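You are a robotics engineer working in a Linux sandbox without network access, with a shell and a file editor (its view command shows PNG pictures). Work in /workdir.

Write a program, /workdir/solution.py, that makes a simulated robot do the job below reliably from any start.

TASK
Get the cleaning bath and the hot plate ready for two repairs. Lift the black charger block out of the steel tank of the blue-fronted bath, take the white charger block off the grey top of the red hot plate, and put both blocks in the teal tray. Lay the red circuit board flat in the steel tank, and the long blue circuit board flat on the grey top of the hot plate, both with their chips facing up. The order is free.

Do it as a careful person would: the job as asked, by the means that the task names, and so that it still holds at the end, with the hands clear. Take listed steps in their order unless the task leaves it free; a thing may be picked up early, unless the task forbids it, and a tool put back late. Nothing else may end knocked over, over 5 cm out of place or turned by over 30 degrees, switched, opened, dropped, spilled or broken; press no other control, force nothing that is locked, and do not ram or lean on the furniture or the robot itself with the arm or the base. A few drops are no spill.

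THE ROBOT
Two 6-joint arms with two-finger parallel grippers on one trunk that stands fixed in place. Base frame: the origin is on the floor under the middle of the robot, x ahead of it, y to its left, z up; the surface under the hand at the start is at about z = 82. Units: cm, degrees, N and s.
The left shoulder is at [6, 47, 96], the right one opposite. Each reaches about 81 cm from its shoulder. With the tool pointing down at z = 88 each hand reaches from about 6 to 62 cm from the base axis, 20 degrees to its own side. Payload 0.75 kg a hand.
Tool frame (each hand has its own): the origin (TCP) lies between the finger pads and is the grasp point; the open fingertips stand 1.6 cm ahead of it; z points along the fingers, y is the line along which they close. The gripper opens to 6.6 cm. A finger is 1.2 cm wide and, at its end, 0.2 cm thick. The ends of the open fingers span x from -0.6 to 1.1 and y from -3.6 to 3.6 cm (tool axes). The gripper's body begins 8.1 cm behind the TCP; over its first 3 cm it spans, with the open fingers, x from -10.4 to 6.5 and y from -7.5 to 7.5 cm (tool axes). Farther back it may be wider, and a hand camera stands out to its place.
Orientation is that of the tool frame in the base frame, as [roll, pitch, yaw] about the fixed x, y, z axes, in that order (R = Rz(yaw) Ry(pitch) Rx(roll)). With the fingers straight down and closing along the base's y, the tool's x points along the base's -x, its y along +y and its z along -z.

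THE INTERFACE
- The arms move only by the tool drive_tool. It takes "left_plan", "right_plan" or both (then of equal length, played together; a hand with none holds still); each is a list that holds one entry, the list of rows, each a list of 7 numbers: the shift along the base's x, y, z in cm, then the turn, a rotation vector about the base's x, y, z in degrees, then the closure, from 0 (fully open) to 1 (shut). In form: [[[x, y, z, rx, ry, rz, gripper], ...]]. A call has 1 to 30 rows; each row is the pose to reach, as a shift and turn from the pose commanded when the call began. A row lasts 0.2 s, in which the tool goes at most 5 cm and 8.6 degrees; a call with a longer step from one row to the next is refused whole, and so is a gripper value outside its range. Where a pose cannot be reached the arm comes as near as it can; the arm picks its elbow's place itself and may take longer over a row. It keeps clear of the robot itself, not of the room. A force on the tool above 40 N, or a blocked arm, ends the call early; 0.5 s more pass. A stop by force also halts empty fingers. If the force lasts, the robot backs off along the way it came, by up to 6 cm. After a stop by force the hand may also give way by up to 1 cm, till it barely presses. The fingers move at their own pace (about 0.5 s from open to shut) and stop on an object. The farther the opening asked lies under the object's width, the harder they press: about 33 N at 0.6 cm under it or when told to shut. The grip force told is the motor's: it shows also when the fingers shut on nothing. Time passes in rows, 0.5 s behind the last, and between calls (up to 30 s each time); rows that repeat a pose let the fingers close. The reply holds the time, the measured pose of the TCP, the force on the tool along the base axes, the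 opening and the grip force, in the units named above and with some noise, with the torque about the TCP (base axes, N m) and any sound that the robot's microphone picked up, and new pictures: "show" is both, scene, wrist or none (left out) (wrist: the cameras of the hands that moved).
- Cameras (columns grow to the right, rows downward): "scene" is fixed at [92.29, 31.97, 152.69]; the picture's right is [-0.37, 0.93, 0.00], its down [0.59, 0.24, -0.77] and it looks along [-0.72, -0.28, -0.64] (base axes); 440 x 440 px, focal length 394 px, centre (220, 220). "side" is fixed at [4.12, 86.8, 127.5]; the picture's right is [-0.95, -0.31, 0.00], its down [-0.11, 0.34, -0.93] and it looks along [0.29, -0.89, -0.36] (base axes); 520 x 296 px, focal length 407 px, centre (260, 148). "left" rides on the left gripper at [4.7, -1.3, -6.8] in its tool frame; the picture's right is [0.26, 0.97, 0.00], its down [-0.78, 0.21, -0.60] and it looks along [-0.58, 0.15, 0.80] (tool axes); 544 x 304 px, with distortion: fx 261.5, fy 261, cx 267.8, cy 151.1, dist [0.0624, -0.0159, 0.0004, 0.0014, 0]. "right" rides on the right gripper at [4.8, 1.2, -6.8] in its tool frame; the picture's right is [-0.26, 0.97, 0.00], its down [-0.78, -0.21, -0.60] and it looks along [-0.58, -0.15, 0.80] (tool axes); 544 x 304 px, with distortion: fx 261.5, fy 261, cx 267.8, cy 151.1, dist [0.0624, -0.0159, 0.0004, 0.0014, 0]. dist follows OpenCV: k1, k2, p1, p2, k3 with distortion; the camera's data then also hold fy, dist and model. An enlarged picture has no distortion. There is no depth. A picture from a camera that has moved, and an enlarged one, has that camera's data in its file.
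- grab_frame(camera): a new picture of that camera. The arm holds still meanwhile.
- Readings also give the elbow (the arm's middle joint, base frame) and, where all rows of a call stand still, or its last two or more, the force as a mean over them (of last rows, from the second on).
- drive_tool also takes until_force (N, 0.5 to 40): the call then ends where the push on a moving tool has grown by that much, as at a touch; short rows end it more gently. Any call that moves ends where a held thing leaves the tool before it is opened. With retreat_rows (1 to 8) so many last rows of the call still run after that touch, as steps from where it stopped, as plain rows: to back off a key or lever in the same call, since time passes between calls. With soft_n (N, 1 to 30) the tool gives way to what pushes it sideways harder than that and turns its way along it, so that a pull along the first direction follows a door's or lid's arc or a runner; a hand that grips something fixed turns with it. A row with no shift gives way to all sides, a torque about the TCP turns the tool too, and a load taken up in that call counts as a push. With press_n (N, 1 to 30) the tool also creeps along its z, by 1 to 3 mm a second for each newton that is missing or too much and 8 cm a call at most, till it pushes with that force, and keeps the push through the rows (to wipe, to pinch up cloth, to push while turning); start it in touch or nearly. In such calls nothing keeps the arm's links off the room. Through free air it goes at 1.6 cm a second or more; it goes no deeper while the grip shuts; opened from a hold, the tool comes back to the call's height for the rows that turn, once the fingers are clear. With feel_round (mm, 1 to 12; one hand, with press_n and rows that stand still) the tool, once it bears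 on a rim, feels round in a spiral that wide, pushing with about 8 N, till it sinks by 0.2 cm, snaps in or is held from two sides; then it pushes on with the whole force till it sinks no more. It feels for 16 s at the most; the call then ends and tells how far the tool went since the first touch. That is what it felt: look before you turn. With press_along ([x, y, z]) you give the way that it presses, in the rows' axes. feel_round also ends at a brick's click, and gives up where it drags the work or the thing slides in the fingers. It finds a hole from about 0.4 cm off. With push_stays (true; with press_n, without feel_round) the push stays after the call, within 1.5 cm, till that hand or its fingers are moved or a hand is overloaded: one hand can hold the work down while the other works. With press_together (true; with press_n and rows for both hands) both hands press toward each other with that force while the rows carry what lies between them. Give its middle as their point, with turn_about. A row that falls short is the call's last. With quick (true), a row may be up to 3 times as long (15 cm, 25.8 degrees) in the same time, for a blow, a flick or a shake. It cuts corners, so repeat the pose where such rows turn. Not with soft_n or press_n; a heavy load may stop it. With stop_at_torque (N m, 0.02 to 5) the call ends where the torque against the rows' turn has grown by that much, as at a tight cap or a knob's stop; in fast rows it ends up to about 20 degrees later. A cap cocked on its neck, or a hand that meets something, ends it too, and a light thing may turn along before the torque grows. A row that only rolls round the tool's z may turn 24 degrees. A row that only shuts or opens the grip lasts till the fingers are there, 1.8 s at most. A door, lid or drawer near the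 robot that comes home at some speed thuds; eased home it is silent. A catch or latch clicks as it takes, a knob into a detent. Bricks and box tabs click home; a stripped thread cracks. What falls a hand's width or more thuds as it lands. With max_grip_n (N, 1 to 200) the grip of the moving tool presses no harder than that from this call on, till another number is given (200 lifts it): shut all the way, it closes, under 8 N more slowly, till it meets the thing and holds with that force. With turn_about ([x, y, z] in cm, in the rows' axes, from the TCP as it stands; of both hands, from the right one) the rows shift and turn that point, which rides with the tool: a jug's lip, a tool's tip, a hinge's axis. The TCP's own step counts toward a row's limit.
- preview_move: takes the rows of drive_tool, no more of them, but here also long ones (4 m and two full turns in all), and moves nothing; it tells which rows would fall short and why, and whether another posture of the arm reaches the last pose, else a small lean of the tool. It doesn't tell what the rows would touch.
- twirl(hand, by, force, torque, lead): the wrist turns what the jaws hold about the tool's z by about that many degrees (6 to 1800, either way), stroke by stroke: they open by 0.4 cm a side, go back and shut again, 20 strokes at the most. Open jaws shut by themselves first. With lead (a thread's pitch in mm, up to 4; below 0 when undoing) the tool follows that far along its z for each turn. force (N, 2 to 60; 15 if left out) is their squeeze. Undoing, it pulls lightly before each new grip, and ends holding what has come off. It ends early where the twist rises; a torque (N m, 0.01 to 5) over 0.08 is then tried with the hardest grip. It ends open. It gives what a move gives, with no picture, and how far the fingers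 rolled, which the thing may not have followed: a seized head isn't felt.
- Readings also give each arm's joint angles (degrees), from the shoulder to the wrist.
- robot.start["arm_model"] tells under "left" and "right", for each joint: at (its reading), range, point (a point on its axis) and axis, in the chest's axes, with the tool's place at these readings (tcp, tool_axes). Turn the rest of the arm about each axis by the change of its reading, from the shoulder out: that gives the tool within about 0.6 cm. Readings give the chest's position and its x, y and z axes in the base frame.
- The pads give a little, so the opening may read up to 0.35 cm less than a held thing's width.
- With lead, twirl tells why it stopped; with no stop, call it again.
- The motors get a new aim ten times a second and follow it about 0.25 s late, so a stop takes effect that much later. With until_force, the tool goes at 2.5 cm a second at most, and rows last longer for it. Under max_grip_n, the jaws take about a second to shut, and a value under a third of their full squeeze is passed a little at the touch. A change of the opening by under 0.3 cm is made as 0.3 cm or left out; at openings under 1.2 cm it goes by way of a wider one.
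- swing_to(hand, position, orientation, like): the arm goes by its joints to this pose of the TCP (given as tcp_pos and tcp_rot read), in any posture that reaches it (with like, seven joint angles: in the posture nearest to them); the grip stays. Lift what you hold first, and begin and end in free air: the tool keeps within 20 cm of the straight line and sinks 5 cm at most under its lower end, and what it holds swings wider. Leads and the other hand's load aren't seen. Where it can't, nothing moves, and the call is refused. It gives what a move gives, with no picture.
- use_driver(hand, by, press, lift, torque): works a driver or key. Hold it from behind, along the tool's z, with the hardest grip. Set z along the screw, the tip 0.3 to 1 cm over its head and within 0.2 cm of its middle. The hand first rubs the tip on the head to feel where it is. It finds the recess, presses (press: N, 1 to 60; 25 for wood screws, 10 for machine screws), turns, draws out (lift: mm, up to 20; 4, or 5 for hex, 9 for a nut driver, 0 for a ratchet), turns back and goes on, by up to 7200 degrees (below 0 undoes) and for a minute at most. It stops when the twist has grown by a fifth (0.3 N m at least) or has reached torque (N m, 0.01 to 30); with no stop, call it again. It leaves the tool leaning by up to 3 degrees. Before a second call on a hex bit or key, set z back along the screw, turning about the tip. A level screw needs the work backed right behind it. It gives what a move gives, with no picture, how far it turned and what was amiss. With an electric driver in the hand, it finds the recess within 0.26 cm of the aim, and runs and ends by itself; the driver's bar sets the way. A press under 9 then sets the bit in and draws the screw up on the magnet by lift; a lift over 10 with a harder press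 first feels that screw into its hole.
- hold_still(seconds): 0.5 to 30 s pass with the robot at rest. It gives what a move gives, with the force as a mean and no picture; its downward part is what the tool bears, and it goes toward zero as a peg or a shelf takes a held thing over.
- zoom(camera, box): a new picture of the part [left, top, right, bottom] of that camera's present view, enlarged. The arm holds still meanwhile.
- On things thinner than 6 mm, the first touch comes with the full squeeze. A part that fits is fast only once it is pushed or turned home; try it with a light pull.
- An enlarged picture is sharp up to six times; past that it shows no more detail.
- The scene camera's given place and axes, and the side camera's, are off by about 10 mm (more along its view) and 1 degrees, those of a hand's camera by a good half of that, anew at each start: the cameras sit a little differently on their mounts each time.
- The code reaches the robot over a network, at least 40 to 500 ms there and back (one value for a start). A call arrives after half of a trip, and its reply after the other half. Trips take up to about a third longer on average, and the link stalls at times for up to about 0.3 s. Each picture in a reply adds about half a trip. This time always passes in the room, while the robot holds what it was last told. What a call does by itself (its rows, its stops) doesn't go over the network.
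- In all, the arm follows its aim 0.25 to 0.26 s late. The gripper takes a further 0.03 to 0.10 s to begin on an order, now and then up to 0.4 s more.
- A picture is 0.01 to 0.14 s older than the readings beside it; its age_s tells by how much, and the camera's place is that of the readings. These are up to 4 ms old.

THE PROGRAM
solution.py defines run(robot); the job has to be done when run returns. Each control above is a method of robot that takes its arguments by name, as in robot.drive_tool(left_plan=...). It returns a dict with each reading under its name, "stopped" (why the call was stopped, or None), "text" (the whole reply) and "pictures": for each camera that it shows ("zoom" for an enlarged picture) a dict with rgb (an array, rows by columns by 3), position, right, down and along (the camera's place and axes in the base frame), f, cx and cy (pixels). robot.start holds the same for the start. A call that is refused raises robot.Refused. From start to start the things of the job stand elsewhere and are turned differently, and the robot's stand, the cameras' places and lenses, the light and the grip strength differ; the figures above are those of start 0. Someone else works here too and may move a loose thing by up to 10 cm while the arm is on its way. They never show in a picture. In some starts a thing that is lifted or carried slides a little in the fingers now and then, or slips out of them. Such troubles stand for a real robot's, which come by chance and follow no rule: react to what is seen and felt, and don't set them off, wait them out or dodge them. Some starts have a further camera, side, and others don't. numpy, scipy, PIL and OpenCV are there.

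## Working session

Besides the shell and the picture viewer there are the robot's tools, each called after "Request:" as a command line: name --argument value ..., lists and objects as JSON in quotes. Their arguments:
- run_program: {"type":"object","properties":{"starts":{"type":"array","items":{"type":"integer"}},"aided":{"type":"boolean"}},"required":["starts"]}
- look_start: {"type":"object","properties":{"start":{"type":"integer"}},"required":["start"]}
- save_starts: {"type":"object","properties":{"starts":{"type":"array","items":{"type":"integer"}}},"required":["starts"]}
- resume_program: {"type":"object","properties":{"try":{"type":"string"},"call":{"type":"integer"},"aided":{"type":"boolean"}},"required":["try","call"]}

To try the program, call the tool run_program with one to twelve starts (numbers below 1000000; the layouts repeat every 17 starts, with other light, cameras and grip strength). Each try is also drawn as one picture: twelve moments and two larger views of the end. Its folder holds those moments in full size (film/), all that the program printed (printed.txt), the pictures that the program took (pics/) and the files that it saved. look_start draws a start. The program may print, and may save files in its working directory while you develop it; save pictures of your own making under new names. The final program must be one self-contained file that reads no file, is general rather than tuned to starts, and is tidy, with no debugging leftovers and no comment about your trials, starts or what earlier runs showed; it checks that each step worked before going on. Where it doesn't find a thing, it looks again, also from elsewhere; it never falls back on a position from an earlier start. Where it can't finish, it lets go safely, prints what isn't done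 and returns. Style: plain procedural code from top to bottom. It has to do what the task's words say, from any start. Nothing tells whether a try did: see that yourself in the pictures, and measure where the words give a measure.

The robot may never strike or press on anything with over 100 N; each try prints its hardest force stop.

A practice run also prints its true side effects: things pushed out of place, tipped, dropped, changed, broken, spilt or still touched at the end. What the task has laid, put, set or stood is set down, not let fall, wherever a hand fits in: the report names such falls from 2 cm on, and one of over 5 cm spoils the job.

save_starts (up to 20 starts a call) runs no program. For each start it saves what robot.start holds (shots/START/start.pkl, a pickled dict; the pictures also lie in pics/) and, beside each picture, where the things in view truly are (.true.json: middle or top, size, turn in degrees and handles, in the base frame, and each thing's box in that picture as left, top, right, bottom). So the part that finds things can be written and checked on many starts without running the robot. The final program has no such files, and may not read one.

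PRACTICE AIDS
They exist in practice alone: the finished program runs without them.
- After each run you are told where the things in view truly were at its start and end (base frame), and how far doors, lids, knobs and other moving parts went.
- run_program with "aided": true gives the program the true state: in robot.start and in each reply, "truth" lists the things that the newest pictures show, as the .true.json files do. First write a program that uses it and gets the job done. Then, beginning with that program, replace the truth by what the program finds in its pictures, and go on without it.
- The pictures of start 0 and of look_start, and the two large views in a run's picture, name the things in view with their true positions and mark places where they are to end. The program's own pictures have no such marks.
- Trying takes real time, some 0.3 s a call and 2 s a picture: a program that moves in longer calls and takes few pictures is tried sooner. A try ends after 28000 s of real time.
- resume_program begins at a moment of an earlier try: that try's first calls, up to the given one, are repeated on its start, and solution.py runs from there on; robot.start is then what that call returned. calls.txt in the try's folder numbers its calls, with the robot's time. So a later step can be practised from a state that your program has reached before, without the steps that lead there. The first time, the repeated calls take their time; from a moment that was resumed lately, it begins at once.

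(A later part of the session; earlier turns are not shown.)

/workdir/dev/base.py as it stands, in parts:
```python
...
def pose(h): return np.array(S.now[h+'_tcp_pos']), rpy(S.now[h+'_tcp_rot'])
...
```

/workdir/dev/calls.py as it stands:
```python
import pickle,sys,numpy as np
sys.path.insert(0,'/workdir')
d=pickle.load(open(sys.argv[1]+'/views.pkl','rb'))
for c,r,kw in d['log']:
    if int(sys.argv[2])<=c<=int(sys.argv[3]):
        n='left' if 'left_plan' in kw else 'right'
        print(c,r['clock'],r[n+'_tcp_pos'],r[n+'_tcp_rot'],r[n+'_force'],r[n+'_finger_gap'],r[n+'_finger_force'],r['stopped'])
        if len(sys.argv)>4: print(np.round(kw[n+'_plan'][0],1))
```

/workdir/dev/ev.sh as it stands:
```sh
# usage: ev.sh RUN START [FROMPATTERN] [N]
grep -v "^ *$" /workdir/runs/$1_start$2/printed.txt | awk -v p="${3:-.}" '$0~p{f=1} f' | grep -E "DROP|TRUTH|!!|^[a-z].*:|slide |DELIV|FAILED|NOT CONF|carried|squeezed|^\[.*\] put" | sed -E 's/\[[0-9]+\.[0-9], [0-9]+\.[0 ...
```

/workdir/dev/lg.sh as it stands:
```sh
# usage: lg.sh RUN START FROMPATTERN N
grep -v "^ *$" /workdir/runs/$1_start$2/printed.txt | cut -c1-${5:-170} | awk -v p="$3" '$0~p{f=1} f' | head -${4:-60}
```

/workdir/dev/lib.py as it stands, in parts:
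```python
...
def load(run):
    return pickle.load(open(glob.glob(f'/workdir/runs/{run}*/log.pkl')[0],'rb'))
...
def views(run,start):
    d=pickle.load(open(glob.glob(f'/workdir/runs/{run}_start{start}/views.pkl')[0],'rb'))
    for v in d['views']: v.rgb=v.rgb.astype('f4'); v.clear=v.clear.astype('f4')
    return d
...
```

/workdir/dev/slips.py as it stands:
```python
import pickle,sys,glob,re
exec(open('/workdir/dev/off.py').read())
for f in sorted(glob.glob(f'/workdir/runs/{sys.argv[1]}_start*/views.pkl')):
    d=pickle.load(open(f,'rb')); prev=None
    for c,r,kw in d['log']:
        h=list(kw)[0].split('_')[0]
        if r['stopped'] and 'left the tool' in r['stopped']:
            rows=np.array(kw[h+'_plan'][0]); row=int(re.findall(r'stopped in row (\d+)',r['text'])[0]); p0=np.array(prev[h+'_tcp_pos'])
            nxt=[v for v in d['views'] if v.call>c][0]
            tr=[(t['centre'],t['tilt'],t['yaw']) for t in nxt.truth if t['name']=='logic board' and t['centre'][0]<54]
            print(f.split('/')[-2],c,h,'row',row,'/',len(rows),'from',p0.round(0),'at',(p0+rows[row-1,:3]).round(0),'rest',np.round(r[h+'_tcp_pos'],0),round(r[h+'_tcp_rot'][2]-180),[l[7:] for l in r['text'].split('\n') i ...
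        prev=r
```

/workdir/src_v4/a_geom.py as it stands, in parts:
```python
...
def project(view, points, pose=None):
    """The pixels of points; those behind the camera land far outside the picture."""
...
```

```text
truly, at the start (base frame, cm): wall charger middle [36.6, 28.1, 92.5], turned -92.0 degrees; job tray middle [41.0, 0.0, 83.2], turned 0.0 degrees; wall charger middle [44.0, -33.5, 92.5], turned -142.0 degrees; logic board middle [27.7, 3.7, 82.2], turned -18.0 degrees; ultrasonic bath tank top [36.7, 28.1, 91.2], turned -90.0 degrees; logic board middle [31.0, -16.1, 82.2], turned -114.0 degrees; preheater plate top [39.0, -34.0, 91.2], turned -90.0 degrees; ultrasonic bath middle [36.7, 28.1, 89.3], turned -90.0 degrees; preheater heat dial middle [29.0, -34.3, 85.6], turned to 0.0 degrees (shut 0.0, open 240.0); preheater middle [39.0, -34.0, 86.6], turned -90.0 degrees; mended lead left half middle [52.1, 7.3, 82.4]; mended lead left plug middle [52.0, 13.6, 82.6], turned -88.0 degrees; sleeved splice middle [52.5, 0.5, 82.6], turned -88.0 degrees; preheater power switch middle [29.6, -40.5, 86.0], turned to -12.0 degrees (shut -12.0, open 12.0); mended lead right half middle [52.9, -6.3, 82.4]; tweezers middle [52.0, -23.0, 82.4], turned -80.0 degrees
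truly, at the end (base frame, cm): wall charger middle [41.3, 5.1, 83.7], turned -139.0 degrees; job tray middle [41.9, -0.4, 83.2], turned 0.0 degrees; wall charger middle [41.5, -4.8, 83.7], turned -50.0 degrees; logic board middle [37.3, 28.7, 91.4], turned 92.0 degrees; ultrasonic bath tank top [36.7, 28.1, 91.2], turned -90.0 degrees; logic board middle [38.0, -33.3, 91.4], turned -140.0 degrees; preheater plate top [39.0, -34.0, 91.2], turned -90.0 degrees; preheater heat dial middle [29.0, -34.3, 85.6], turned to 0.0 degrees (shut 0.0, open 240.0); preheater power switch middle [29.6, -40.5, 86.0], turned to -12.0 degrees (shut -12.0, open 12.0); ultrasonic bath middle [36.8, 28.1, 89.3], turned -90.0 degrees; preheater middle [39.0, -34.0, 86.6], turned -90.0 degrees; ultrasonic bath plug middle [42.8, 47.1, 84.0], turned -86.0 degrees; ultrasonic bath cord middle [43.7, 38.0, 83.0]; preheater cord middle [51.1, -38.8, 83.7]; screwdriver middle [50.7, -42.2, 82.6], turned 0.0 degrees; tweezers middle [52.0, -23.0, 82.4], turned -80.0 degrees
truly, parts that move: preheater heat dial turns from 0 (shut) to 240 (open) degrees: 0 at the start, 0 to 0 on the way, 0 at the end; preheater power switch turns from -12 (shut) to 12 (open) degrees: -12 at the start, -12 to -12 on the way, -12 at the end; ultrasonic bath time dial turns from 0 (shut) to 240 (open) degrees: 120 at the start, 120 to 120 on the way, 120 at the end; ultrasonic bath start button slides from 0 (shut) to 3 (open) mm: -0 at the start, -0 to -0 on the way, -0 at the end; ultrasonic bath stop button slides from 0 (shut) to 3 (open) mm: -0 at the start, -0 to -0 on the way, -0 at the end; board holder screw knob turns from 0 (shut) to 630 (open) degrees: 0 at the start, 0 to 0 on the way, 0 at the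 end; board holder jaw slides from 0 (shut) to 14 (open) mm: 0 at the start, 0 to 0 on the way, 0 at the end
                                                                                                                                                                                                                                                                                                                                                                                                                                                                                                                                                                                                                                                                                                                                                                                                                                                                                                                                                                                                                                                                                                                                                                                                                                                                                                                                                                                                                                                                                                                                                                                                                                                                                                                                                                                                                                                                                                                                                                                                                                                                                                                                                                                                                                                                                                                                                                                   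                                        ['white charger:ok', 'blue board:ok', 'black charger:ok', 'red board:ok', 'white charger:ok', 'blue board:ok', 'black charger:ok', 'red board:ok'] 248 calls 52 pictures

start 209: the program ran to its end; ended at 394 s after 244 calls; force stops 0; side effects: none; picture: runs/016_start209/film.png
truly, at the start (base frame, cm): wall charger middle [36.6, 33.1, 92.5], turned -92.0 degrees; job tray middle [42.2, 5.8, 83.4], turned -4.0 degrees; wall charger middle [37.5, -34.0, 92.5], turned -144.0 degrees; logic board middle [29.8, 10.7, 82.2], turned 3.0 degrees; ultrasonic bath tank top [36.7, 33.0, 91.2], turned -90.0 degrees; logic board middle [32.1, -13.7, 82.2], turned -36.0 degrees; preheater plate top [39.0, -29.0, 91.2], turned -90.0 degrees; preheater middle [39.0, -29.0, 86.6], turned -90.0 degrees; preheater heat dial middle [28.9, -29.3, 85.6], turned to 0.0 degrees (shut 0.0, open 240.0); ultrasonic bath stop button middle [27.8, 25.4, 87.0], slid to -0.0 (shut 0.0, open 0.3); mended lead right plug middle [53.0, -7.6, 82.6], turned -88.0 degrees; tweezers middle [52.0, -18.0, 82.4], turned -80.0 degrees; ultrasonic bath start button middle [27.8, 29.0, 87.0], slid to -0.0 (shut 0.0, open 0.3); mended lead right half middle [52.9, -1.4, 82.4]; preheater power switch middle [29.6, -35.5, 86.0], turned to -12.0 degrees (shut -12.0, open 12.0); pry tool middle [56.0, -18.9, 82.3], turned -94.0 degrees
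truly, at the end (base frame, cm): wall charger middle [41.9, 11.1, 83.8], turned -125.0 degrees; job tray middle [41.9, 5.5, 83.4], turned -4.0 degrees; wall charger middle [41.8, 2.1, 83.8], turned 175.0 degrees; logic board middle [35.7, 33.8, 91.4], turned 92.0 degrees; ultrasonic bath tank top [36.7, 33.1, 91.2], turned -90.0 degrees; logic board middle [38.4, -29.0, 91.4], turned -62.0 degrees; preheater plate top [39.0, -29.0, 91.2], turned -90.0 degrees; preheater power switch middle [29.6, -35.5, 86.0], turned to -12.0 degrees (shut -12.0, open 12.0); preheater heat dial middle [28.9, -29.3, 85.6], turned to 0.0 degrees (shut 0.0, open 240.0); ultrasonic bath stop button middle [27.8, 25.4, 87.0], slid to -0.0 (shut 0.0, open 0.3); ultrasonic bath middle [36.7, 33.1, 89.3], turned -90.0 degrees; preheater middle [39.0, -29.0, 86.6], turned -90.0 degrees; ultrasonic bath cord middle [43.8, 43.0, 83.0]; ultrasonic bath plug middle [42.9, 52.1, 84.1], turned -86.0 degrees; preheater cord middle [51.1, -33.9, 83.7]; screwdriver middle [50.7, -37.2, 82.6], turned 0.0 degrees
truly, parts that move: preheater heat dial turns from 0 (shut) to 240 (open) degrees: 0 at the start, 0 to 0 on the way, 0 at the end; ultrasonic bath stop button slides from 0 (shut) to 3 (open) mm: -0 at the start, -0 to -0 on the way, -0 at the end; ultrasonic bath start button slides from 0 (shut) to 3 (open) mm: -0 at the start, -0 to -0 on the way, -0 at the end; preheater power switch turns from -12 (shut) to 12 (open) degrees: -12 at the start, -12 to -12 on the way, -12 at the end; ultrasonic bath time dial turns from 0 (shut) to 240 (open) degrees: 120 at the start, 120 to 120 on the way, 120 at the end; board holder screw knob turns from 0 (shut) to 630 (open) degrees: 0 at the start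, 0 to 0 on the way, 0 at the end; board holder jaw slides from 0 (shut) to 14 (open) mm: 0 at the start, 0 to 0 on the way, 0 at the end
                                                                                                                                                                                                                                                                                                                                                                                                                                                                                                                                                                                                                                                                                                                                                                                                                                                                                                                                                                                                                                                                                                                                                                                                                                                                                                                                                                                                                                                                                                                                                                                                                                                                                                                                                                                                                                                                                                                                                                                                                                                                                                                                                                                                                                                                                                                                                      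                                                                     ['white charger:ok', 'blue board:ok', 'black charger:ok', 'red board:ok', 'white charger:ok', 'blue board:ok', 'black charger:ok', 'red board:ok'] 244 calls 52 pictures

start 210: the program ran to its end; ended at 519 s after 307 calls; force stops 0; side effects: none; picture: runs/016_start210/film.png
truly, at the start (base frame, cm): wall charger middle [36.6, 33.1, 92.5], turned -92.0 degrees; job tray middle [41.0, 5.0, 83.2], turned 0.0 degrees; wall charger middle [40.1, -26.6, 92.5], turned -24.0 degrees; logic board middle [27.0, 9.6, 82.2], turned 117.0 degrees; ultrasonic bath tank top [36.7, 33.0, 91.2], turned -90.0 degrees; logic board middle [29.3, -13.4, 82.2], turned -66.0 degrees; preheater plate top [39.0, -29.0, 91.2], turned -90.0 degrees; ultrasonic bath start button middle [27.8, 29.0, 87.0], slid to -0.0 (shut 0.0, open 0.3); ultrasonic bath middle [36.8, 33.0, 89.3], turned -90.0 degrees; ultrasonic bath time dial middle [27.0, 34.0, 86.5], turned to 120.0 degrees (shut 0.0, open 240.0); preheater heat dial middle [28.9, -29.3, 85.6], turned to 0.0 degrees (shut 0.0, open 240.0); mended lead left plug middle [52.0, 18.6, 82.6], turned -88.0 degrees; mended lead left half middle [52.1, 12.3, 82.4]; preheater middle [39.0, -29.0, 86.6], turned -90.0 degrees; sleeved splice middle [52.5, 5.5, 82.6], turned -88.0 degrees; preheater power switch middle [29.6, -35.5, 86.0], turned to -12.0 degrees (shut -12.0, open 12.0)
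truly, at the end (base frame, cm): wall charger middle [41.2, 9.8, 83.7], turned -130.0 degrees; job tray middle [41.6, 5.0, 83.2], turned -1.0 degrees; wall charger middle [41.4, 1.6, 83.7], turned -3.0 degrees; logic board middle [36.0, 33.0, 91.4], turned 88.0 degrees; ultrasonic bath tank top [36.7, 33.1, 91.2], turned -90.0 degrees; logic board middle [38.2, -29.3, 91.4], turned -89.0 degrees; preheater plate top [39.0, -29.0, 91.2], turned -90.0 degrees; preheater power switch middle [29.6, -35.5, 86.0], turned to -12.0 degrees (shut -12.0, open 12.0); ultrasonic bath time dial middle [27.0, 34.0, 86.5], turned to 120.0 degrees (shut 0.0, open 240.0); preheater heat dial middle [28.9, -29.3, 85.6], turned to 0.0 degrees (shut 0.0, open 240.0); ultrasonic bath middle [36.8, 33.1, 89.3], turned -90.0 degrees; preheater middle [39.0, -29.0, 86.6], turned -90.0 degrees; ultrasonic bath cord middle [43.8, 43.0, 83.0]; ultrasonic bath plug middle [42.9, 52.1, 84.0], turned -86.0 degrees; preheater cord middle [51.1, -33.8, 83.7]; screwdriver middle [50.7, -37.2, 82.6], turned 0.0 degrees
truly, parts that move: ultrasonic bath start button slides from 0 (shut) to 3 (open) mm: -0 at the start, -0 to -0 on the way, -0 at the end; ultrasonic bath time dial turns from 0 (shut) to 240 (open) degrees: 120 at the start, 120 to 120 on the way, 120 at the end; preheater heat dial turns from 0 (shut) to 240 (open) degrees: 0 at the start, 0 to 0 on the way, 0 at the end; preheater power switch turns from -12 (shut) to 12 (open) degrees: -12 at the start, -12 to -12 on the way, -12 at the end; ultrasonic bath stop button slides from 0 (shut) to 3 (open) mm: -0 at the start, -0 to -0 on the way, -0 at the end; board holder screw knob turns from 0 (shut) to 630 (open) degrees: 0 at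 the start, 0 to 0 on the way, 0 at the end; board holder jaw slides from 0 (shut) to 14 (open) mm: 0 at the start, 0 to 0 on the way, 0 at the end
                                                                                                                                                                                                                                                                                                                                                                                                                                                                                                                                                                                                                                                                                                                                                                                                                                                                                                                                                                                                                                                                                                                                                                                                                                                                                                                                                                                                                                                                                                                                                                                                                                                                                                                                                                                                                                                                                                                                                                                                                                                                                                                                                                                                                                                                                                                                        ['wh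ite charger:ok', 'slid', 'blue board:ok', 'black charger:ok', '! the held thing left the tool;', 'moved? red board', 'moved? red board', 'red board:ok', 'white charger:ok', 'blue board:ok', 'black charger:ok', 'red board:ok'] 307 calls 64 pictures

start 211: the program ran to its end; ended at 557 s after 306 calls; force stops 0; side effects: none; picture: runs/016_start211/film.png
truly, at the start (base frame, cm): wall charger middle [41.6, 33.1, 92.5], turned -92.0 degrees; job tray middle [46.0, 5.0, 83.2], turned 0.0 degrees; wall charger middle [50.0, -24.8, 92.5], turned 34.0 degrees; logic board middle [32.8, 8.5, 82.2], turned 98.0 degrees; ultrasonic bath tank top [41.7, 33.1, 91.2], turned -90.0 degrees; logic board middle [31.4, -9.1, 82.2], turned -175.0 degrees; preheater plate top [44.0, -29.0, 91.2], turned -90.0 degrees; ultrasonic bath stop button middle [32.8, 25.4, 87.0], slid to -0.0 (shut 0.0, open 0.3); ultrasonic bath start button middle [32.8, 29.0, 87.0], slid to -0.0 (shut 0.0, open 0.3); preheater heat dial middle [34.0, -29.3, 85.6], turned to 0.0 degrees (shut 0.0, open 240.0); ultrasonic bath time dial middle [32.0, 34.0, 86.5], turned to 120.0 degrees (shut 0.0, open 240.0); ultrasonic bath middle [41.7, 33.1, 89.3], turned -90.0 degrees; preheater middle [44.0, -29.0, 86.6], turned -90.0 degrees; preheater power switch middle [34.6, -35.5, 86.0], turned to -12.0 degrees (shut -12.0, open 12.0); tweezers middle [57.0, -18.0, 82.4], turned -80.0 degrees; mended lead right plug middle [58.0, -7.6, 82.6], turned -88.0 degrees
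truly, at the end (base frame, cm): wall charger middle [45.3, 9.7, 83.7], turned -139.0 degrees; job tray middle [46.1, 5.3, 83.2], turned 0.0 degrees; wall charger middle [45.6, 0.8, 83.7], turned -2.0 degrees; logic board middle [41.6, 32.3, 91.4], turned 90.0 degrees; ultrasonic bath tank top [41.7, 33.1, 91.2], turned -90.0 degrees; logic board middle [43.7, -29.7, 91.4], turned 151.0 degrees; preheater plate top [44.0, -29.0, 91.2], turned -90.0 degrees; preheater power switch middle [34.6, -35.5, 86.0], turned to -12.0 degrees (shut -12.0, open 12.0); preheater heat dial middle [34.0, -29.3, 85.6], turned to 0.0 degrees (shut 0.0, open 240.0); ultrasonic bath middle [41.7, 33.1, 89.3], turned -90.0 degrees; preheater middle [44.0, -29.0, 86.6], turned -90.0 degrees; ultrasonic bath cord middle [48.8, 43.0, 83.2]; ultrasonic bath plug middle [48.1, 52.0, 84.1], turned -87.0 degrees; preheater cord middle [56.1, -33.8, 83.7]; screwdriver middle [55.7, -37.2, 82.6], turned 0.0 degrees
truly, parts that move: ultrasonic bath stop button slides from 0 (shut) to 3 (open) mm: -0 at the start, -0 to -0 on the way, -0 at the end; ultrasonic bath start button slides from 0 (shut) to 3 (open) mm: -0 at the start, -0 to -0 on the way, -0 at the end; preheater heat dial turns from 0 (shut) to 240 (open) degrees: 0 at the start, 0 to 0 on the way, 0 at the end; ultrasonic bath time dial turns from 0 (shut) to 240 (open) degrees: 120 at the start, 120 to 120 on the way, 120 at the end; preheater power switch turns from -12 (shut) to 12 (open) degrees: -12 at the start, -12 to -12 on the way, -12 at the end; board holder screw knob turns from 0 (shut) to 630 (open) degrees: 0 at the start, 0 to 0 on the way, 0 at the end; board holder jaw slides from 0 (shut) to 14 (open) mm: 0 at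 the start, 0 to 0 on the way, 0 at the end
                                                                                                                                                                                                                                                                                                                                                                                                                                                                                                                                                                                                                                                                                                                                                                                                                                                                                                                                                                                                                                                                                                                                                                                                                                                                                                                                                                                                                                                                                                                                                                                                                                                                                                                                                                                                                                                                                                                                                                                                                                                                                                                                                                                                                                                                                                                                                                                                   ['moved?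 white charger', 'white charger:ok', 'blue board:ok', 'black charger:ok', 'red board:ok', 'white charger:ok', 'blue board:ok', 'black charger:ok', 'red board:ok'] 306 calls 65 pictures
```

```bash
cd /workdir && python3 dev/slips.py 016; for s in 202 203 210; do echo == $s; sh dev/ev.sh 016 $s | tail -n +2 | head -32; done
```

```text
016_start202 163 right row 15 / 20 from [ 30. -14.  84.] at [ 38. -13.  86.] rest [ 37. -13.  86.] -292 [] [([26.9, 10.3, 82.2], 0, -123.0), ([37.3, -14.1, 83.5], 14, 146.0)]
016_start203 209 left row 18 / 18 from [32. 14. 84.] at [36.  8. 87.] rest [36.  8. 86.] -180 [] [([36.2, 7.3, 83.6], 16, -93.0), ([44.3, -29.7, 91.4], 0, -50.0)]
016_start210 229 left row 10 / 11 from [27.  9. 84.] at [32.  7. 87.] rest [31.  7. 87.] -357 [] [([30.6, 8.0, 83.5], 15, 89.0), ([38.2, -29.3, 91.4], 0, -89.0)]
== 202
[106 178] put white charger grip [-0.14 0. 0.2 ] cost 0.7
[115 192] carried 0.52
[124 206] DELIVERED white charger (38.3,-3.8,82.4|51)
[130 215] slide 4.8 (33.3,-21.6,82.5|-60) [-4.5 7.79 0. ] 0.4s
[161 270] !! TEXT ['stopped in row 4 (right hand): the force on the tool passed its limit at 40 N (the readings are from after the stop); the commanded pose is now the measured one']
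[162 272] squeezed 4.48 28.0 (28.2,-13.5,82.6|-4) F [0.0, 0.5, 0.7]
[163 275] !! TEXT ['stopped in row 15 (right hand): the held thing left the tool; the commanded pose is now the measured one']
blue board: the right hand fell short of its aim (stopped in row 15 (right hand): the held thing left the tool; the commanded pose is now the measured one)
[190 311] squeezed 4.67 31.7 (33.9,-16.0,82.7|53) F [-5.8, -6.1, 0.4]
[204 331] squeezed 4.65 30.9 (37.5,-12.2,83.1|87) F [-4.7, -4.8, -5.8]
[204 331] put blue board grip [0. 0. 0.] cost 0.0
[208 339] carried 0.7
[214 348] DELIVERED blue board (36.4,-32.9,91.2|-159)
[235 382] squeezed 3.9 31.7 (35.2,27.5,91.4|-4) F [-5.1, 4.5, 0.3]
[235 382] put black charger grip [-0.32 0. 0.2 ] cost 2.2
[245 399] carried 0.25
[254 412] DELIVERED black charger (40.5,5.1,82.4|-40)
[260 421] slide 2.7 (25.7,9.8,82.5|60) [-0. -3.5 0. ] 0.2s
[291 475] squeezed 4.48 31.6 (26.3,5.7,82.3|-33) F [1.6, -7.7, 16.4]
[300 489] squeezed 4.28 33.0 (30.8,2.9,82.5|-3) F [-3.5, 6.5, 2.3]
[300 489] put red board grip [0. 0. 0.] cost 0.8
[306 499] carried 0.24
[312 508] DELIVERED red board (35.3,27.3,91.2|-0)
[319 520] DELIVERED white charger (38.4,-2.4,82.4|47)
[322 526] DELIVERED blue board (36.2,-33.0,91.2|-158)
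[329 537] DELIVERED black charger (40.5,5.0,82.4|-44)
[332 542] DELIVERED red board (35.5,27.3,91.2|-1)
== 203
[ 99 164] put white charger grip [0.05 0. 0.2 ] cost 3.2
[108 178] carried 0.26
[117 191] DELIVERED white charger (47.2,0.8,82.4|-131)
[134 214] squeezed 4.49 32.0 (37.6,-11.9,82.0|71) F [-6.5, -10.2, 6.5]
[141 227] squeezed 4.29 32.4 (46.2,-8.0,82.0|92) F [3.0, 4.0, -0.4]
[141 227] put blue board grip [0. 0. 0.] cost 0.2
[146 236] carried 0.26
[152 244] DELIVERED blue board (45.0,-30.7,91.2|41)
[172 276] squeezed 3.92 31.7 (42.1,33.6,91.5|2) F [-4.1, 4.3, 3.7]
[172 276] put black charger grip [0.12 0. 0.2 ] cost 2.4
[181 291] carried 0.44
[190 305] DELIVERED black charger (46.9,9.9,82.4|-54)
[208 330] squeezed 4.49 31.8 (31.9,13.7,82.4|-100) F [-0.1, 0.3, 14.4]
[209 335] !! TEXT ['stopped in row 18 (left hand): the held thing left the tool; the commanded pose is now the measured one']
red board: the fingers missed the red board
[236 378] squeezed 4.33 28.4 (36.1,7.5,82.5|-1) F [0.9, -1.1, 13.2]
[245 392] squeezed 4.49 31.0 (38.3,6.1,83.5|1) F [-1.5, 2.7, 0.6]
[245 392] put red board grip [0. 0. 0.] cost 1.0
[251 402] carried 0.32
[257 411] DELIVERED red board (40.8,33.2,91.2|3)
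[264 422] DELIVERED white charger (47.9,0.3,82.4|-123)
[267 428] DELIVERED blue board (44.8,-30.8,91.2|42)
[274 439] DELIVERED black charger (47.5,9.2,82.4|-48)
[277 445] DELIVERED red board (40.5,33.3,91.2|3)
== 210
[ 94 166] put white charger grip [0.19 0. 0.2 ] cost 1.6
[104 183] carried -0.33
[113 196] DELIVERED white charger (40.4,2.6,82.4|90)
[119 205] slide 2.0 (29.0,-12.3,82.5|-30) [1.75 3.03 0. ] 0.6s
[150 256] squeezed 4.49 31.5 (31.0,-8.8,81.8|25) F [-2.5, -6.4, 13.7]
[159 271] squeezed 4.24 32.9 (31.4,1.5,81.9|0) F [-6.1, -15.2, 3.4]
[159 271] put blue board grip [0. 0. 0.] cost 0.2
[165 282] carried 0.2
[174 296] DELIVERED blue board (38.4,-28.2,91.2|1)
[193 331] squeezed 3.9 31.9 (35.2,33.1,91.4|-3) F [-6.2, 2.1, -0.2]
[193 331] put black charger grip [-0.88 0. 0.2 ] cost 3.8
[202 347] carried 0.44
[211 360] DELIVERED black charger (40.6,9.8,82.4|-42)
[228 387] squeezed 4.49 32.1 (27.2,9.5,82.5|29) F [2.5, -5.0, 13.1]
[229 390] !! TEXT ['stopped in row 10 (left hand): the held thing left the tool; the commanded pose is now the measured one']
red board: the fingers missed the red board
[246 419] NOT CONFIRMED red board
[257 437] NOT CONFIRMED red board
[265 448] squeezed 4.31 32.7 (31.8,8.0,82.6|5) F [-3.2, 5.9, 9.4]
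[274 462] squeezed 4.49 30.3 (32.1,6.7,83.4|-1) F [3.4, -5.1, -1.0]
[274 462] put red board grip [0. 0. 0.] cost 1.1
[280 472] carried 0.24
[286 481] DELIVERED red board (35.5,33.0,91.2|-180)
[293 493] DELIVERED white charger (41.0,3.0,82.4|86)
[296 498] DELIVERED blue board (38.4,-28.2,91.2|2)
[303 510] DELIVERED black charger (40.9,9.8,82.4|-42)
[306 516] DELIVERED red board (35.3,33.0,91.2|179)
```

```bash
cd /workdir && sh dev/lg.sh 016 203 "208  *330" 22 170; echo; sh dev/lg.sh 016 210 "228  *387" 50 170
```

```text
[208   330]     squeezed 4.49 31.8 (31.9,13.7,82.4|-100) F [-0.1, 0.3, 14.4]
[208   330] prop (37.6,7.3,83.7|-1) (37.7,7.3,83.7|179) from (31.9,13.7,82.4|-100)
[209   335] !! TEXT ['stopped in row 18 (left hand): the held thing left the tool; the commanded pose is now the measured one']
[210   337]     opening 5.7 gap 5.72 0.0 (37.6,7.7,85.2|180)
[211   338]     steer (37.6,7.3,83.5|179) err [ 0.27 -0.25  1.19 -0.75 -0.7  -0.29] F [2.7, -8.5, 14.5]
[211   338]     touch from (37.9,7.1,84.7|179) err [ 0.27 -0.25  1.19 -0.75 -0.7  -0.29] F [2.7, -8.5, 14.5]
[213   341]     touched at (38.0,6.8,84.7|178) F [2.5, -1.5, 5.7]
red board: the fingers missed the red board
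[215   345]     opening 5.6 gap 5.59 0.0 (38.0,7.1,84.7|179)
[217   350]     opening 6.6 gap 6.6 0.0 (37.6,7.5,89.2|179)
[217   350] let go
[218   355]     travel left (39.6,12.7,106.1|-46) -> (39.6,12.7,106.1|-46) err [ 0.37 -0.59 -1.19  3.3   1.46  0.01] gap 6.6
[220   356]   find tray v[47] r14 0.67/0.75 (47.4,4.5,82.0|1) rise 0.0 0.4s
[221   359]     travel left (35.3,10.4,95.0|-51) -> (35.3,10.4,95.0|-51) err [ 0.2  -0.14 -0.84  3.22  1.23  0.36] gap 6.6
[223   360]   find red board v[48] r14 0.83/1.00 (37.0,7.6,82.0|-5) rise 1.2 0.4s
[223   360] grip 1.9 (array([-1.,  0.,  0.]), np.float64(-0.0), np.float64(0.0)) 6.6 0.0s
[224   363]     travel left (36.0,7.7,90.7|-5) -> (36.0,7.7,90.7|-5) err [-0.01  0.21  0.5   2.25  1.26  0.28] gap 6.6
[225   366]     steer (36.0,7.7,88.2|-5) err [ 0.14 -0.38  0.13 -0.57 -0.35 -0.08] F [3.6, -4.4, 6.0]
[226   366]   find red board v[49] r1.4 0.79/0.72 (36.9,7.5,82.0|-0) rise 1.6 0.2s
[227   368]     steer (35.9,7.5,86.3|-0) err [ 0.05 -0.06  0.24 -0.39  0.15 -0.2 ] F [1.6, -3.8, 6.2]
[228   368]   find red board v[50] r1.4 0.79/0.75 (37.0,7.5,82.0|-1) rise 1.6 0.1s
[228   368]     opening 6.6 gap 6.6 0.1 (35.9,7.4,86.5|-0)

[228   387]     squeezed 4.49 32.1 (27.2,9.5,82.5|29) F [2.5, -5.0, 13.1]
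[228   387] prop (31.8,6.9,83.7|180) (31.9,6.9,83.7|-0) from (27.1,9.7,82.5|29)
[229   390] !! TEXT ['stopped in row 10 (left hand): the held thing left the tool; the commanded pose is now the measured one']
[230   392]     opening 5.7 gap 5.72 0.0 (31.8,7.2,85.9|1)
[231   394]     steer (31.8,6.9,83.6|-0) err [ 0.18 -0.35  1.16 -1.16 -0.81 -0.12] F [-1.2, -1.2, 10.3]
[231   394]     touch from (32.0,6.6,84.8|-0) err [ 0.18 -0.35  1.16 -1.16 -0.81 -0.12] F [-1.2, -1.2, 10.3]
[233   396]     touched at (32.1,6.4,84.8|-1) F [-2.8, 6.5, 4.3]
red board: the fingers missed the red board
[235   400]     opening 5.6 gap 5.54 0.1 (32.1,6.5,84.7|-1)
[237   404]     opening 6.6 gap 6.6 0.1 (31.9,7.0,89.6|0)
[237   404] let go
[238   408]     travel left (34.4,13.0,106.1|-50) -> (34.4,13.0,106.1|-50) err [ 0.27 -0.34  0.52 -0.67  0.97  0.52] gap 6.6
[240   409]   find tray v[50] r14 0.78/0.90 (41.2,5.2,82.0|-1) rise 0.4 0.5s
[241   412]     travel left (29.8,10.1,95.0|-57) -> (29.8,10.1,95.0|-57) err [ 0.23 -0.04 -0.46  0.57  1.71  0.71] gap 6.6
[243   413]   find red board v[51] r14 0.69/0.85 (30.5,7.9,82.0|178) rise 1.6 0.4s
[243   413]   find red board v[51] r14 0.41/0.55 (30.1,11.9,82.0|8) rise 0.0 0.3s
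[243   413] grip 1.4 (array([0., 0., 0.]), np.float64(180.0), np.float64(0.0)) 6.6 0.0s
[244   417]     travel left (30.5,7.9,91.1|-2) -> (30.5,7.9,91.1|-2) err [ 0.1  -0.1   0.66 -0.61  0.13  0.21] gap 6.6
[245   419]     steer (30.5,7.9,88.6|-2) err [ 0.16 -0.11  0.12 -0.13 -0.35  0.12] F [0.3, 0.3, 5.1]
[246   419]   find red board v[52] r1.4 0.44/0.68 (31.0,8.3,82.0|-175) rise 0.4 0.1s
[246   419] NOT CONFIRMED red board
[247   422]     travel left (34.7,12.9,106.1|-50) -> (34.7,12.9,106.1|-50) err [ 0.09 -0.48 -0.19  0.06  1.49  0.6 ] gap 6.6
[249   424]   find tray v[53] r14 0.78/0.86 (41.2,4.9,82.0|-1) rise 0.0 0.5s
[250   427]     travel left (28.3,11.5,95.0|-58) -> (28.3,11.5,95.0|-58) err [ 0.32 -0.26 -0.68  0.79  1.96  0.67] gap 6.6
[252   428]   find red board v[54] r14 0.77/1.00 (30.3,7.8,82.0|179) rise 0.4 0.4s
[252   428]   find red board v[54] r14 0.39/0.80 (27.9,8.2,82.0|175) rise 1.6 0.3s
[252   428] grip 1.4 (array([0., 0., 0.]), np.float64(180.0), np.float64(0.0)) 6.6 0.0s
[253   432]     travel left (30.3,7.8,89.9|-1) -> (30.3,7.8,89.9|-1) err [ 0.09 -0.07  0.72 -0.54 -0.18  0.17] gap 6.6
[254   434]     steer (30.3,7.8,87.4|-1) err [ 0.13 -0.15  0.02 -0.46 -0.05  0.19] F [0.9, -0.4, 4.4]
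[255   434]   find red board v[55] r1.4 0.52/0.72 (31.6,8.1,82.0|-175) rise 1.6 0.1s
[256   437]     steer (31.6,8.1,86.3|5) err [-0.29  0.13 -0.08  0.54  0.21 -0.33] F [-4.9, 5.9, 2.6]
[257   437]   find red board v[56] r1.4 0.48/0.72 (32.0,8.3,82.0|-172) rise 1.2 0.1s
[257   437] NOT CONFIRMED red board
[257   437]     opening 6.6 gap 6.6 0.0 (31.3,8.2,86.2|5)
[258   438]     steer (31.6,8.1,85.3|5) err [ 0.02 -0.22  0.14 -0.03 -0.15  0.15] F [-1.1, 3.1, 5.3]
[259   440]     steer (31.6,8.1,84.5|5) err [ 0.15 -0.04  0.2  -0.23 -0.16  0.12] F [1.6, -2.6, 5.5]
[259   440]     touch from (31.7,8.0,84.7|5) err [ 0.15 -0.04  0.2  -0.23 -0.16  0.12] F [1.6, -2.6, 5.5]
[264   445]     touched at (31.8,8.1,82.6|5) F [-0.6, 0.4, 13.6]
[265   448]     squeezed 4.31 32.7 (31.8,8.0,82.6|5) F [-3.2, 5.9, 9.4]
[265   448] prop (32.3,6.7,83.7|179) (32.5,6.7,83.8|-1) from (31.6,8.1,82.6|5)
[267   451]     steer (32.5,6.7,84.7|-1) err [ 0.14  0.02 -0.01  0.16 -0.27 -0.2 ] F [7.5, -15.6, -3.9]
[268   453]     opening 5.7 gap 5.71 0.0 (32.6,6.7,84.7|-1)
[269   455]     steer (32.3,6.7,83.7|-1) err [ 0.05 -0.14  0.66 -0.69 -0.38 -0.04] F [3.3, -10.4, -0.2]
[269   455]     touch from (32.3,6.6,84.4|-1) err [ 0.05 -0.14  0.66 -0.69 -0.38 -0.04] F [3.3, -10.4, -0.2]
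[273   459]     touched at (32.1,6.6,83.3|-1) F [0.7, -0.6, -5.1]
[274   462]     squeezed 4.49 30.3 (32.1,6.7,83.4|-1) F [3.4, -5.1, -1.0]
[274   462] put red board grip [0. 0. 0.] cost 1.1
[275   466]     touch from (36.1,33.0,93.1|0) err [ 0.08 -0.16  1.   -0.85 -0.27  0.48] F [0.9, 0.8, 6.7]
[280   472]     touched at (36.2,33.0,91.4|0) F [-7.3, 2.5, 1.8]
[280   472]     carried 0.24
```

```bash
cd /workdir && python3 dev/calls.py runs/016_start203 207 217; echo; python3 dev/calls.py runs/016_start210 227 237
```

```text
207 328.2 [31.52, 13.56, 83.56] [-178.5, -1.1, 80.8] [-0.4, 0.2, 14.8] 6.51 0.1 None
208 330.4 [31.51, 13.56, 83.57] [-178.5, -1.1, 80.7] [-0.1, 0.3, 14.4] 4.49 31.8 None
209 335.1 [36.4, 8.03, 85.96] [-176.5, -17.5, 0.0] [1.9, -2.3, -0.7] 3.52 0.1 stopped in row 18 (left hand): the held thing left the tool; the commanded pose is now the measured one
210 336.8 [36.35, 8.03, 85.95] [-176.4, -17.4, -0.1] [-0.6, 1.5, -0.3] 5.72 0.0 None
211 338.4 [36.68, 7.54, 85.37] [-179.2, -19.8, -0.1] [2.7, -8.5, 14.5] 5.79 1.8 None
212 339.8 [36.84, 7.31, 85.37] [180.0, -20.5, -0.1] [-0.3, -2.3, 20.5] 5.81 2.4 None
213 340.6 [36.8, 7.35, 85.38] [-179.7, -20.4, -0.6] [2.5, -1.5, 5.7] 5.68 0.1 None
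214 342.8 [36.73, 7.6, 85.36] [-179.3, -19.9, 0.2] [-1.6, 4.3, 5.0] 3.61 0.6 None
215 345.3 [36.73, 7.57, 85.37] [-179.3, -20.1, 0.2] [1.2, -1.2, 0.3] 5.59 0.0 None
216 347.1 [36.35, 7.87, 89.88] [-177.0, -18.2, -0.5] [-0.3, 0.6, -9.3] 5.61 0.1 None
217 349.5 [36.4, 7.89, 89.92] [-176.9, -18.4, -0.5] [1.6, -2.0, 0.9] 6.6 0.0 None

227 385.3 [27.24, 9.45, 83.65] [-179.3, 0.0, -149.0] [-0.6, 2.0, 14.5] 6.45 0.0 None
228 387.4 [27.23, 9.43, 83.67] [-179.2, 0.0, -149.0] [2.5, -5.0, 13.1] 4.49 32.1 None
229 390.5 [31.39, 6.98, 86.92] [-178.2, 20.3, -177.3] [0.6, -1.0, -0.8] 3.52 0.1 stopped in row 10 (left hand): the held thing left the tool; the commanded pose is now the measured one
230 392.2 [31.39, 7.02, 86.96] [-178.4, 20.2, -177.2] [-4.5, 8.4, -1.9] 5.72 0.0 None
231 394.1 [31.59, 6.46, 85.79] [-177.4, 21.0, -177.5] [-1.2, -1.2, 10.3] 5.73 0.6 None
232 395.6 [31.7, 6.23, 85.78] [-176.9, 21.5, -177.8] [-3.8, 0.9, 21.4] 5.79 2.6 None
233 396.5 [31.65, 6.27, 85.81] [-177.3, 21.2, -178.3] [-2.8, 6.5, 4.3] 5.68 0.1 None
234 398.9 [31.72, 6.46, 85.76] [-177.5, 21.0, -178.1] [-0.2, 2.6, 6.2] 3.65 0.6 None
235 400.5 [31.67, 6.41, 85.77] [-177.4, 20.9, -178.0] [-0.2, 1.5, 6.7] 5.54 0.1 None
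236 402.4 [31.45, 6.78, 90.45] [179.8, 19.5, -178.5] [0.7, -0.5, -9.1] 5.55 0.2 None
237 404.2 [31.46, 6.72, 90.66] [-179.9, 19.6, -178.4] [0.7, -1.7, -7.8] 6.6 0.1 None
```

```bash
cd /workdir && cat dev/off.py; cat dev/show.py; python3 - <<'E'
import pickle
exec(open('/workdir/dev/off.py').read())
d=pickle.load(open('runs/014_start109/views.pkl','rb'))
for v in d['views']:
    ts=[t for t in (v.truth or []) if t['name']=='wall charger' and t['centre'][1]<0 and t['centre'][2]<88]
    if ts and v.hand=='right':
        p=project(v,np.array(ts[0]['centre']))
        if 20<p[0]<520 and 10<p[1]<290 and v.clear[int(p[1]),int(p[0])]: print(v.index,p.round(),np.linalg.norm(v.pose[0]-ts[0]['centre']).round(),end='; ')
print(ts)
E
```

```text
import sys,glob,re; sys.path.insert(0,'/workdir/dev')
import lib
from lib import sheet, views, outline as masked, load
for f in sorted(glob.glob('/workdir/src/*.py')): exec(open(f).read())
np.set_printoptions(precision=2, suppress=True, linewidth=200)
import copy,time,pickle
TH=make_things(); BY={t.name:t for t in vars(TH).values()}
def replay(d,f):
    vs=[]
    for i,p in f['views']:
        v=copy.copy(d['views'][i]); v.pose=p; vs.append(v)
    for k,p in f['poses'].items(): getattr(TH,k).pose=p
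    return vs,BY[f['thing']]
def draw(v,th,pose,z=1):
    im=cv2.resize(v.rgb.astype('u1'),None,fx=z,fy=z,interpolation=cv2.INTER_CUBIC)
    if pose is None: return im
    W=placed(pose,th.edges[:,:3]); N=np.c_[th.edges[:,4:],0*th.edges[:,0]]@pose[1].T
    for p,w,n in zip(project(v,W),W,N):
        if (v.pose[0]-w)@n>=0: cv2.circle(im,tuple(int(round((a+.5)*z-.5)) for a in p),1+(z>1.5),(0,255,0) if not n.any() else (255,255,0),-1)
    return im
def parts(vs,th,pose):
    sp=pose[0][None]; pl=[make_plan(v,th,sp) for v in vs]; y=heading(pose[1]); out=[]
    for lay,rows in [('sharp',th.edges[i:i+32]) for i in range(0,len(th.edges),32)]+[(t,r) for r,t,_ in th.patches]+[(t,r) for r,t in th.marks]:
        a,b,c=read_off(pl,lay,rows,sp,y)[:,0]; out.append(f'{lay} {a/max(b,1):.2f} ({b:.0f}/{c:.0f})')
    return ' '.join(out)
# usage: show.py RUN_START:view,view ...   crops around the match of the finds on those views
exec(open('/workdir/dev/off.py').read())
ims=[];lab=[]; Z=float(sys.argv[1])
for a in sys.argv[2:]:
    s,vs_=a.split(':'); d=pickle.load(open(f'runs/{s}/views.pkl','rb'))
    for i in map(int,vs_.split(',')):
        f=[f for f in d['finds'] if f['views'][0][0]==i][-1]; vs,th=replay(d,f); v=vs[0]; r=f['r']
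        v.rgb=v.rgb.astype('f4'); v.clear=v.clear.astype('f4')
        ims.append(draw(v,th,r.pose and raised(r.pose,r.rise),Z)); lab.append(f'{s[4:]} v{i} {th.name} {r.score:.2f}/{r.share:.2f}')
        if r.pose: print(lab[-1],re.sub(r' \(.*?\)','',parts(vs,th,raised(r.pose,r.rise))))
sheet(ims,3 if Z<=1 else 2,size=ims[0].shape[:2],labels=lab)
29 [110.  19.] 31.0; 30 [222.  78.] 22.0; 32 [359.  27.] 21.0; 35 [234.  72.] 22.0; 36 [215.  11.] 21.0; 37 [220.  94.] 21.0; 39 [278.  89.] 21.0; 41 [227.  61.] 20.0; 43 [309.  91.] 23.0; 45 [333.  88.] 23.0; 46 [371. 123.] 25.0; 48 [330.  93.] 23.0; 50 [221.  68.] 20.0; 54 [105.  23.] 30.0; 55 [223.  44.] 20.0; 57 [356.  28.] 21.0; 58 [300.  18.] 20.0; 60 [232.  82.] 22.0; 61 [280. 103.] 21.0; 63 [338.  93.] 24.0; 64 [191. 151.] 38.0; 65 [227. 234.] 37.0; 67 [307. 281.] 45.0; 74 [222.  96.] 22.0; 75 [281. 102.] 21.0; 77 [279.  16.] 19.0; 78 [105.  26.] 30.0; 94 [125.  38.] 32.0; 96 [296.  26.] 20.0; 97 [369. 126.] 24.0; 99 [330.  95.] 23.0; 101 [368.  45.] 20.0; 105 [106.  26.] 30.0; 108 [313. 118.] 24.0; 109 [394.  12.] 30.0; 110 [335.  97.] 23.0; 112 [310.  97.] 21.0; 115 [274. 183.] 40.0; 119 [338. 184.] 41.0; 120 [176. 230.] 38.0; 121 [315. 242.] 39.0; 125 [251.  78.] 21.0; 126 [248.  93.] 21.0; 128 [345. 101.] 24.0; [{'name': 'wall charger', 'centre': [49.2, -15.2, 84.6], 'size': [4.0, 5.2, 2.6], 'yaw': 33.0, 'tilt': 90, 'foot_top_z': [82.0, 87.2]}]
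```

```bash
cd /workdir && python3 - <<'E'
import pickle
exec(open('/workdir/dev/off.py').read())
d=pickle.load(open('runs/014_start109/views.pkl','rb'))
c=np.array([49.2,-15.2,84.6]); ims=[]
for i in (30,37,39,43,46,48,60,61,64,74,108,126):
    v=d['views'][i]; p=project(v,c).round().astype(int)
    im=cv2.copyMakeBorder(v.rgb.astype('u1'),100,100,100,100,cv2.BORDER_CONSTANT)[p[1]+100-75:p[1]+100+75,p[0]+100-75:p[0]+100+75]
    ims.append(cv2.resize(im,None,fx=1.7,fy=1.7,interpolation=cv2.INTER_CUBIC))
cv2.imwrite('/tmp/a.png',np.vstack([np.hstack(ims[i:i+4]) for i in (0,4,8)])[...,::-1])
E
```

```text
(no output)
```

View /tmp/a.png

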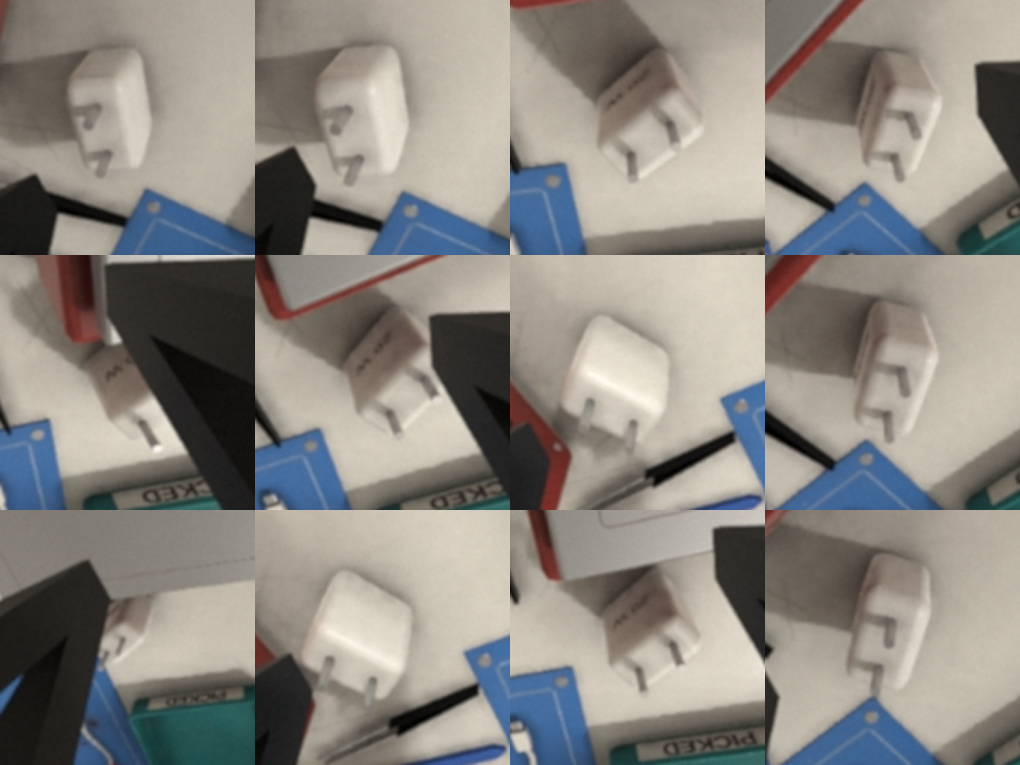

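```bash
cd /workdir && cat dev/t_end2.py; echo ----; cat dev/t_stance.py; echo ----; cat dev/x_drop.py; ls runs | tr '\n' ' '
```

```text
exec(open('/workdir/dev/off.py').read())
if len(sys.argv)>1: exec(open(sys.argv[1]).read()); TH=make_things(); BY={t.name:t for t in vars(TH).values()}
for s,name,P,k,idx in (('014_start109','white charger',(48.5,-15.9,31),3,(30,35,37,41,48,50)),('011_start21','white charger',(48.8,-18.2,151),2,(70,75,77)),('011_start20','black charger',(42.5,17.8,168),2,(56,60))):
    d=pickle.load(open(f'runs/{s}/views.pkl','rb'))
    for i in idx:
        f=[f for f in d['finds'] if f['views'][0][0]==i][0]; vs,th=replay(d,f); v=vs[0]; v.rgb=v.rgb.astype('f4'); v.clear=v.clear.astype('f4')
        t=SimpleNamespace(**{**vars(th),**th.shapes[k]}); c=np.array([*P[:2],82.])
        r=find(vs,TH,t,c,0.6,P[2]+np.array([0.])); w=find(vs,TH,t,f['centre'],14)
        pl=[make_plan(v,t,r.pose[0][None])]; y=heading(r.pose[1]); sp=raised(r.pose,r.rise)[0][None]
        e=[read_off(pl,'sharp',t.edges[j:j+8],sp,y)[:,0] for j in range(0,len(t.edges),8)]
        print(s[4:],i,f'true {r.score:.2f}/{r.share:.2f} rough {likeness(pl,"rough",t,sp,y)[0][0]:.2f}',' '.join(f'{a/b:.1f}' if b else '-' for a,b,_ in e),'| wide',f'{w.score:.2f}/{w.share:.2f}',w.pose[0][:2])
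----
exec(open('/workdir/dev/off.py').read())
import random
random.seed(1)
runs=sys.argv[1:]
for s in runs:
    d=pickle.load(open(f'runs/{s}/views.pkl','rb'))
    for f in d['finds']:
        if 'charger' not in f['thing'] or f['reach']<5: continue
        vs,th=replay(d,f); v=vs[0]; v.rgb=v.rgb.astype('f4'); v.clear=v.clear.astype('f4')
        out=[]
        tr=[x for x in v.truth if x['name']=='wall charger']
        for sh in th.shapes:
            vars(th).update(sh); r=find(vs,TH,th,f['centre'],14)
            if r.pose is None: out.append('   -      '); continue
            near=min(tr,key=lambda x:np.linalg.norm(np.array(x['centre'])[:2]-r.pose[0][:2])) if tr else None
            dist=np.linalg.norm(np.array(near['centre'])[:2]-r.pose[0][:2]) if tr else 99
            out.append(f"{r.score:.2f}/{r.share:.1f}"+(f"t{near['tilt']:<3d}" if dist<3.5 else f"@{r.pose[0][0]:.0f},{r.pose[0][1]:.0f}" if r.score>.45 else '    '))
        vars(th).update(th.shapes[0])
        if max(float(o[:4]) if o[0]!=' ' else 0 for o in out)>0.45: print(s[4:],v.index,th.name[:5],' | '.join(out),flush=True)
----

# ---- experiment: let go of the load somewhere on its way, then look
import random
DROPS = dict(n={}, per=2)
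_carry0 = carry
def truth_near(thing):
    out = []
    for t in D.truth or []:
        if t['name'] == ('logic board' if is_board(thing) else 'wall charger'):
            out.append((t['centre'], t['tilt'], t['foot_top_z'], t['yaw'], t['size']))
    return out
def carry(hand, things, pose):
    th = hand.load
    k = DROPS['n'].get(th.name, 0)
    at, low = joined(pose, hand.grip), 0.9 if is_board(hand.load) else 2.9
    if k >= DROPS['per']: return _carry0(hand, things, pose)
    if np.linalg.norm(at[0] - hand.wish[0]) < 1.5: return _carry0(hand, things, pose)
    DROPS['n'][th.name] = k + 1
    path = [raised(hand.wish, 0.6), raised(hand.wish, 1.8)] + route(hand, things, raised(at, low + 3.5)) + [raised(at, low + 3.5), raised(at, low + 1.7)]
    poses = [hand.aim]
    for p in path: poses += way(hand, poses[-1], uncorrected(hand, p), 4.2)
    rnd = random.Random(int(abs(hand.aim[0][0] * 1e5)))
    i = rnd.randint(3, len(poses) - 3)
    poses = poses[1:i + 4]
    say('DROP', th.name, 'row', i, 'at', ps(corrected(hand, poses[min(i + 1, len(poses) - 1)])))
    hand.wish = corrected(hand, poses[-1]); hand.wish = hand.wish[0], path[-1][1] if 0 else hand.wish[1]
    drive(hand, poses, [hand.opening] * i + [th.size[1] + 0.5] * (len(poses) - i))
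    raise Trouble('dropped on purpose')
_locate0 = locate
def locate(hand, things, thing, guess):
    if not thing.goal: return _locate0(hand, things, thing, guess)
    try: _locate0(hand, things, thing, guess)
    finally: say('TRUTH', thing.name, ps(thing.pose), truth_near(thing))
002_start0 003_start2 004_start2 005_start2 006_start2 007_start0 007_start12 007_start15 007_start4 007_start7 007_start9 008_start0 008_start1 008_start10 008_start2 009_start0 009_start1 009_start10 009_start15 009_start2 009_start3 009_start4 009_start5 010_start1 010_start11 010_start12 010_start13 010_start14 010_start2 010_start4 010_start5 010_start6 010_start7 010_start8 010_start9 011_start20 011_start21 011_start25 011_start29 011_start31 011_start34 012_start37 012_start40 012_start42 012_start44 012_start52 012_start58 013_start12 013_start13 013_start2 013_start29 013_start34 013_start42 013_start5 013_start9 014_start100 014_start101 014_start102 014_start103 014_start104 014_start105 014_start106 014_start107 014_start108 014_start109 014_start110 014_start111 015_start112 015_start113 015_start114 015_start115 015_start116 015_start117 015_start118 015_start119 015_start120 015_start121 015_start122 015_start123 016_start200 016_start201 016_start202 016_start203 016_start204 016_start205 016_start206 016_start207 016_start208 016_start209 016_start210 016_start211 
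```

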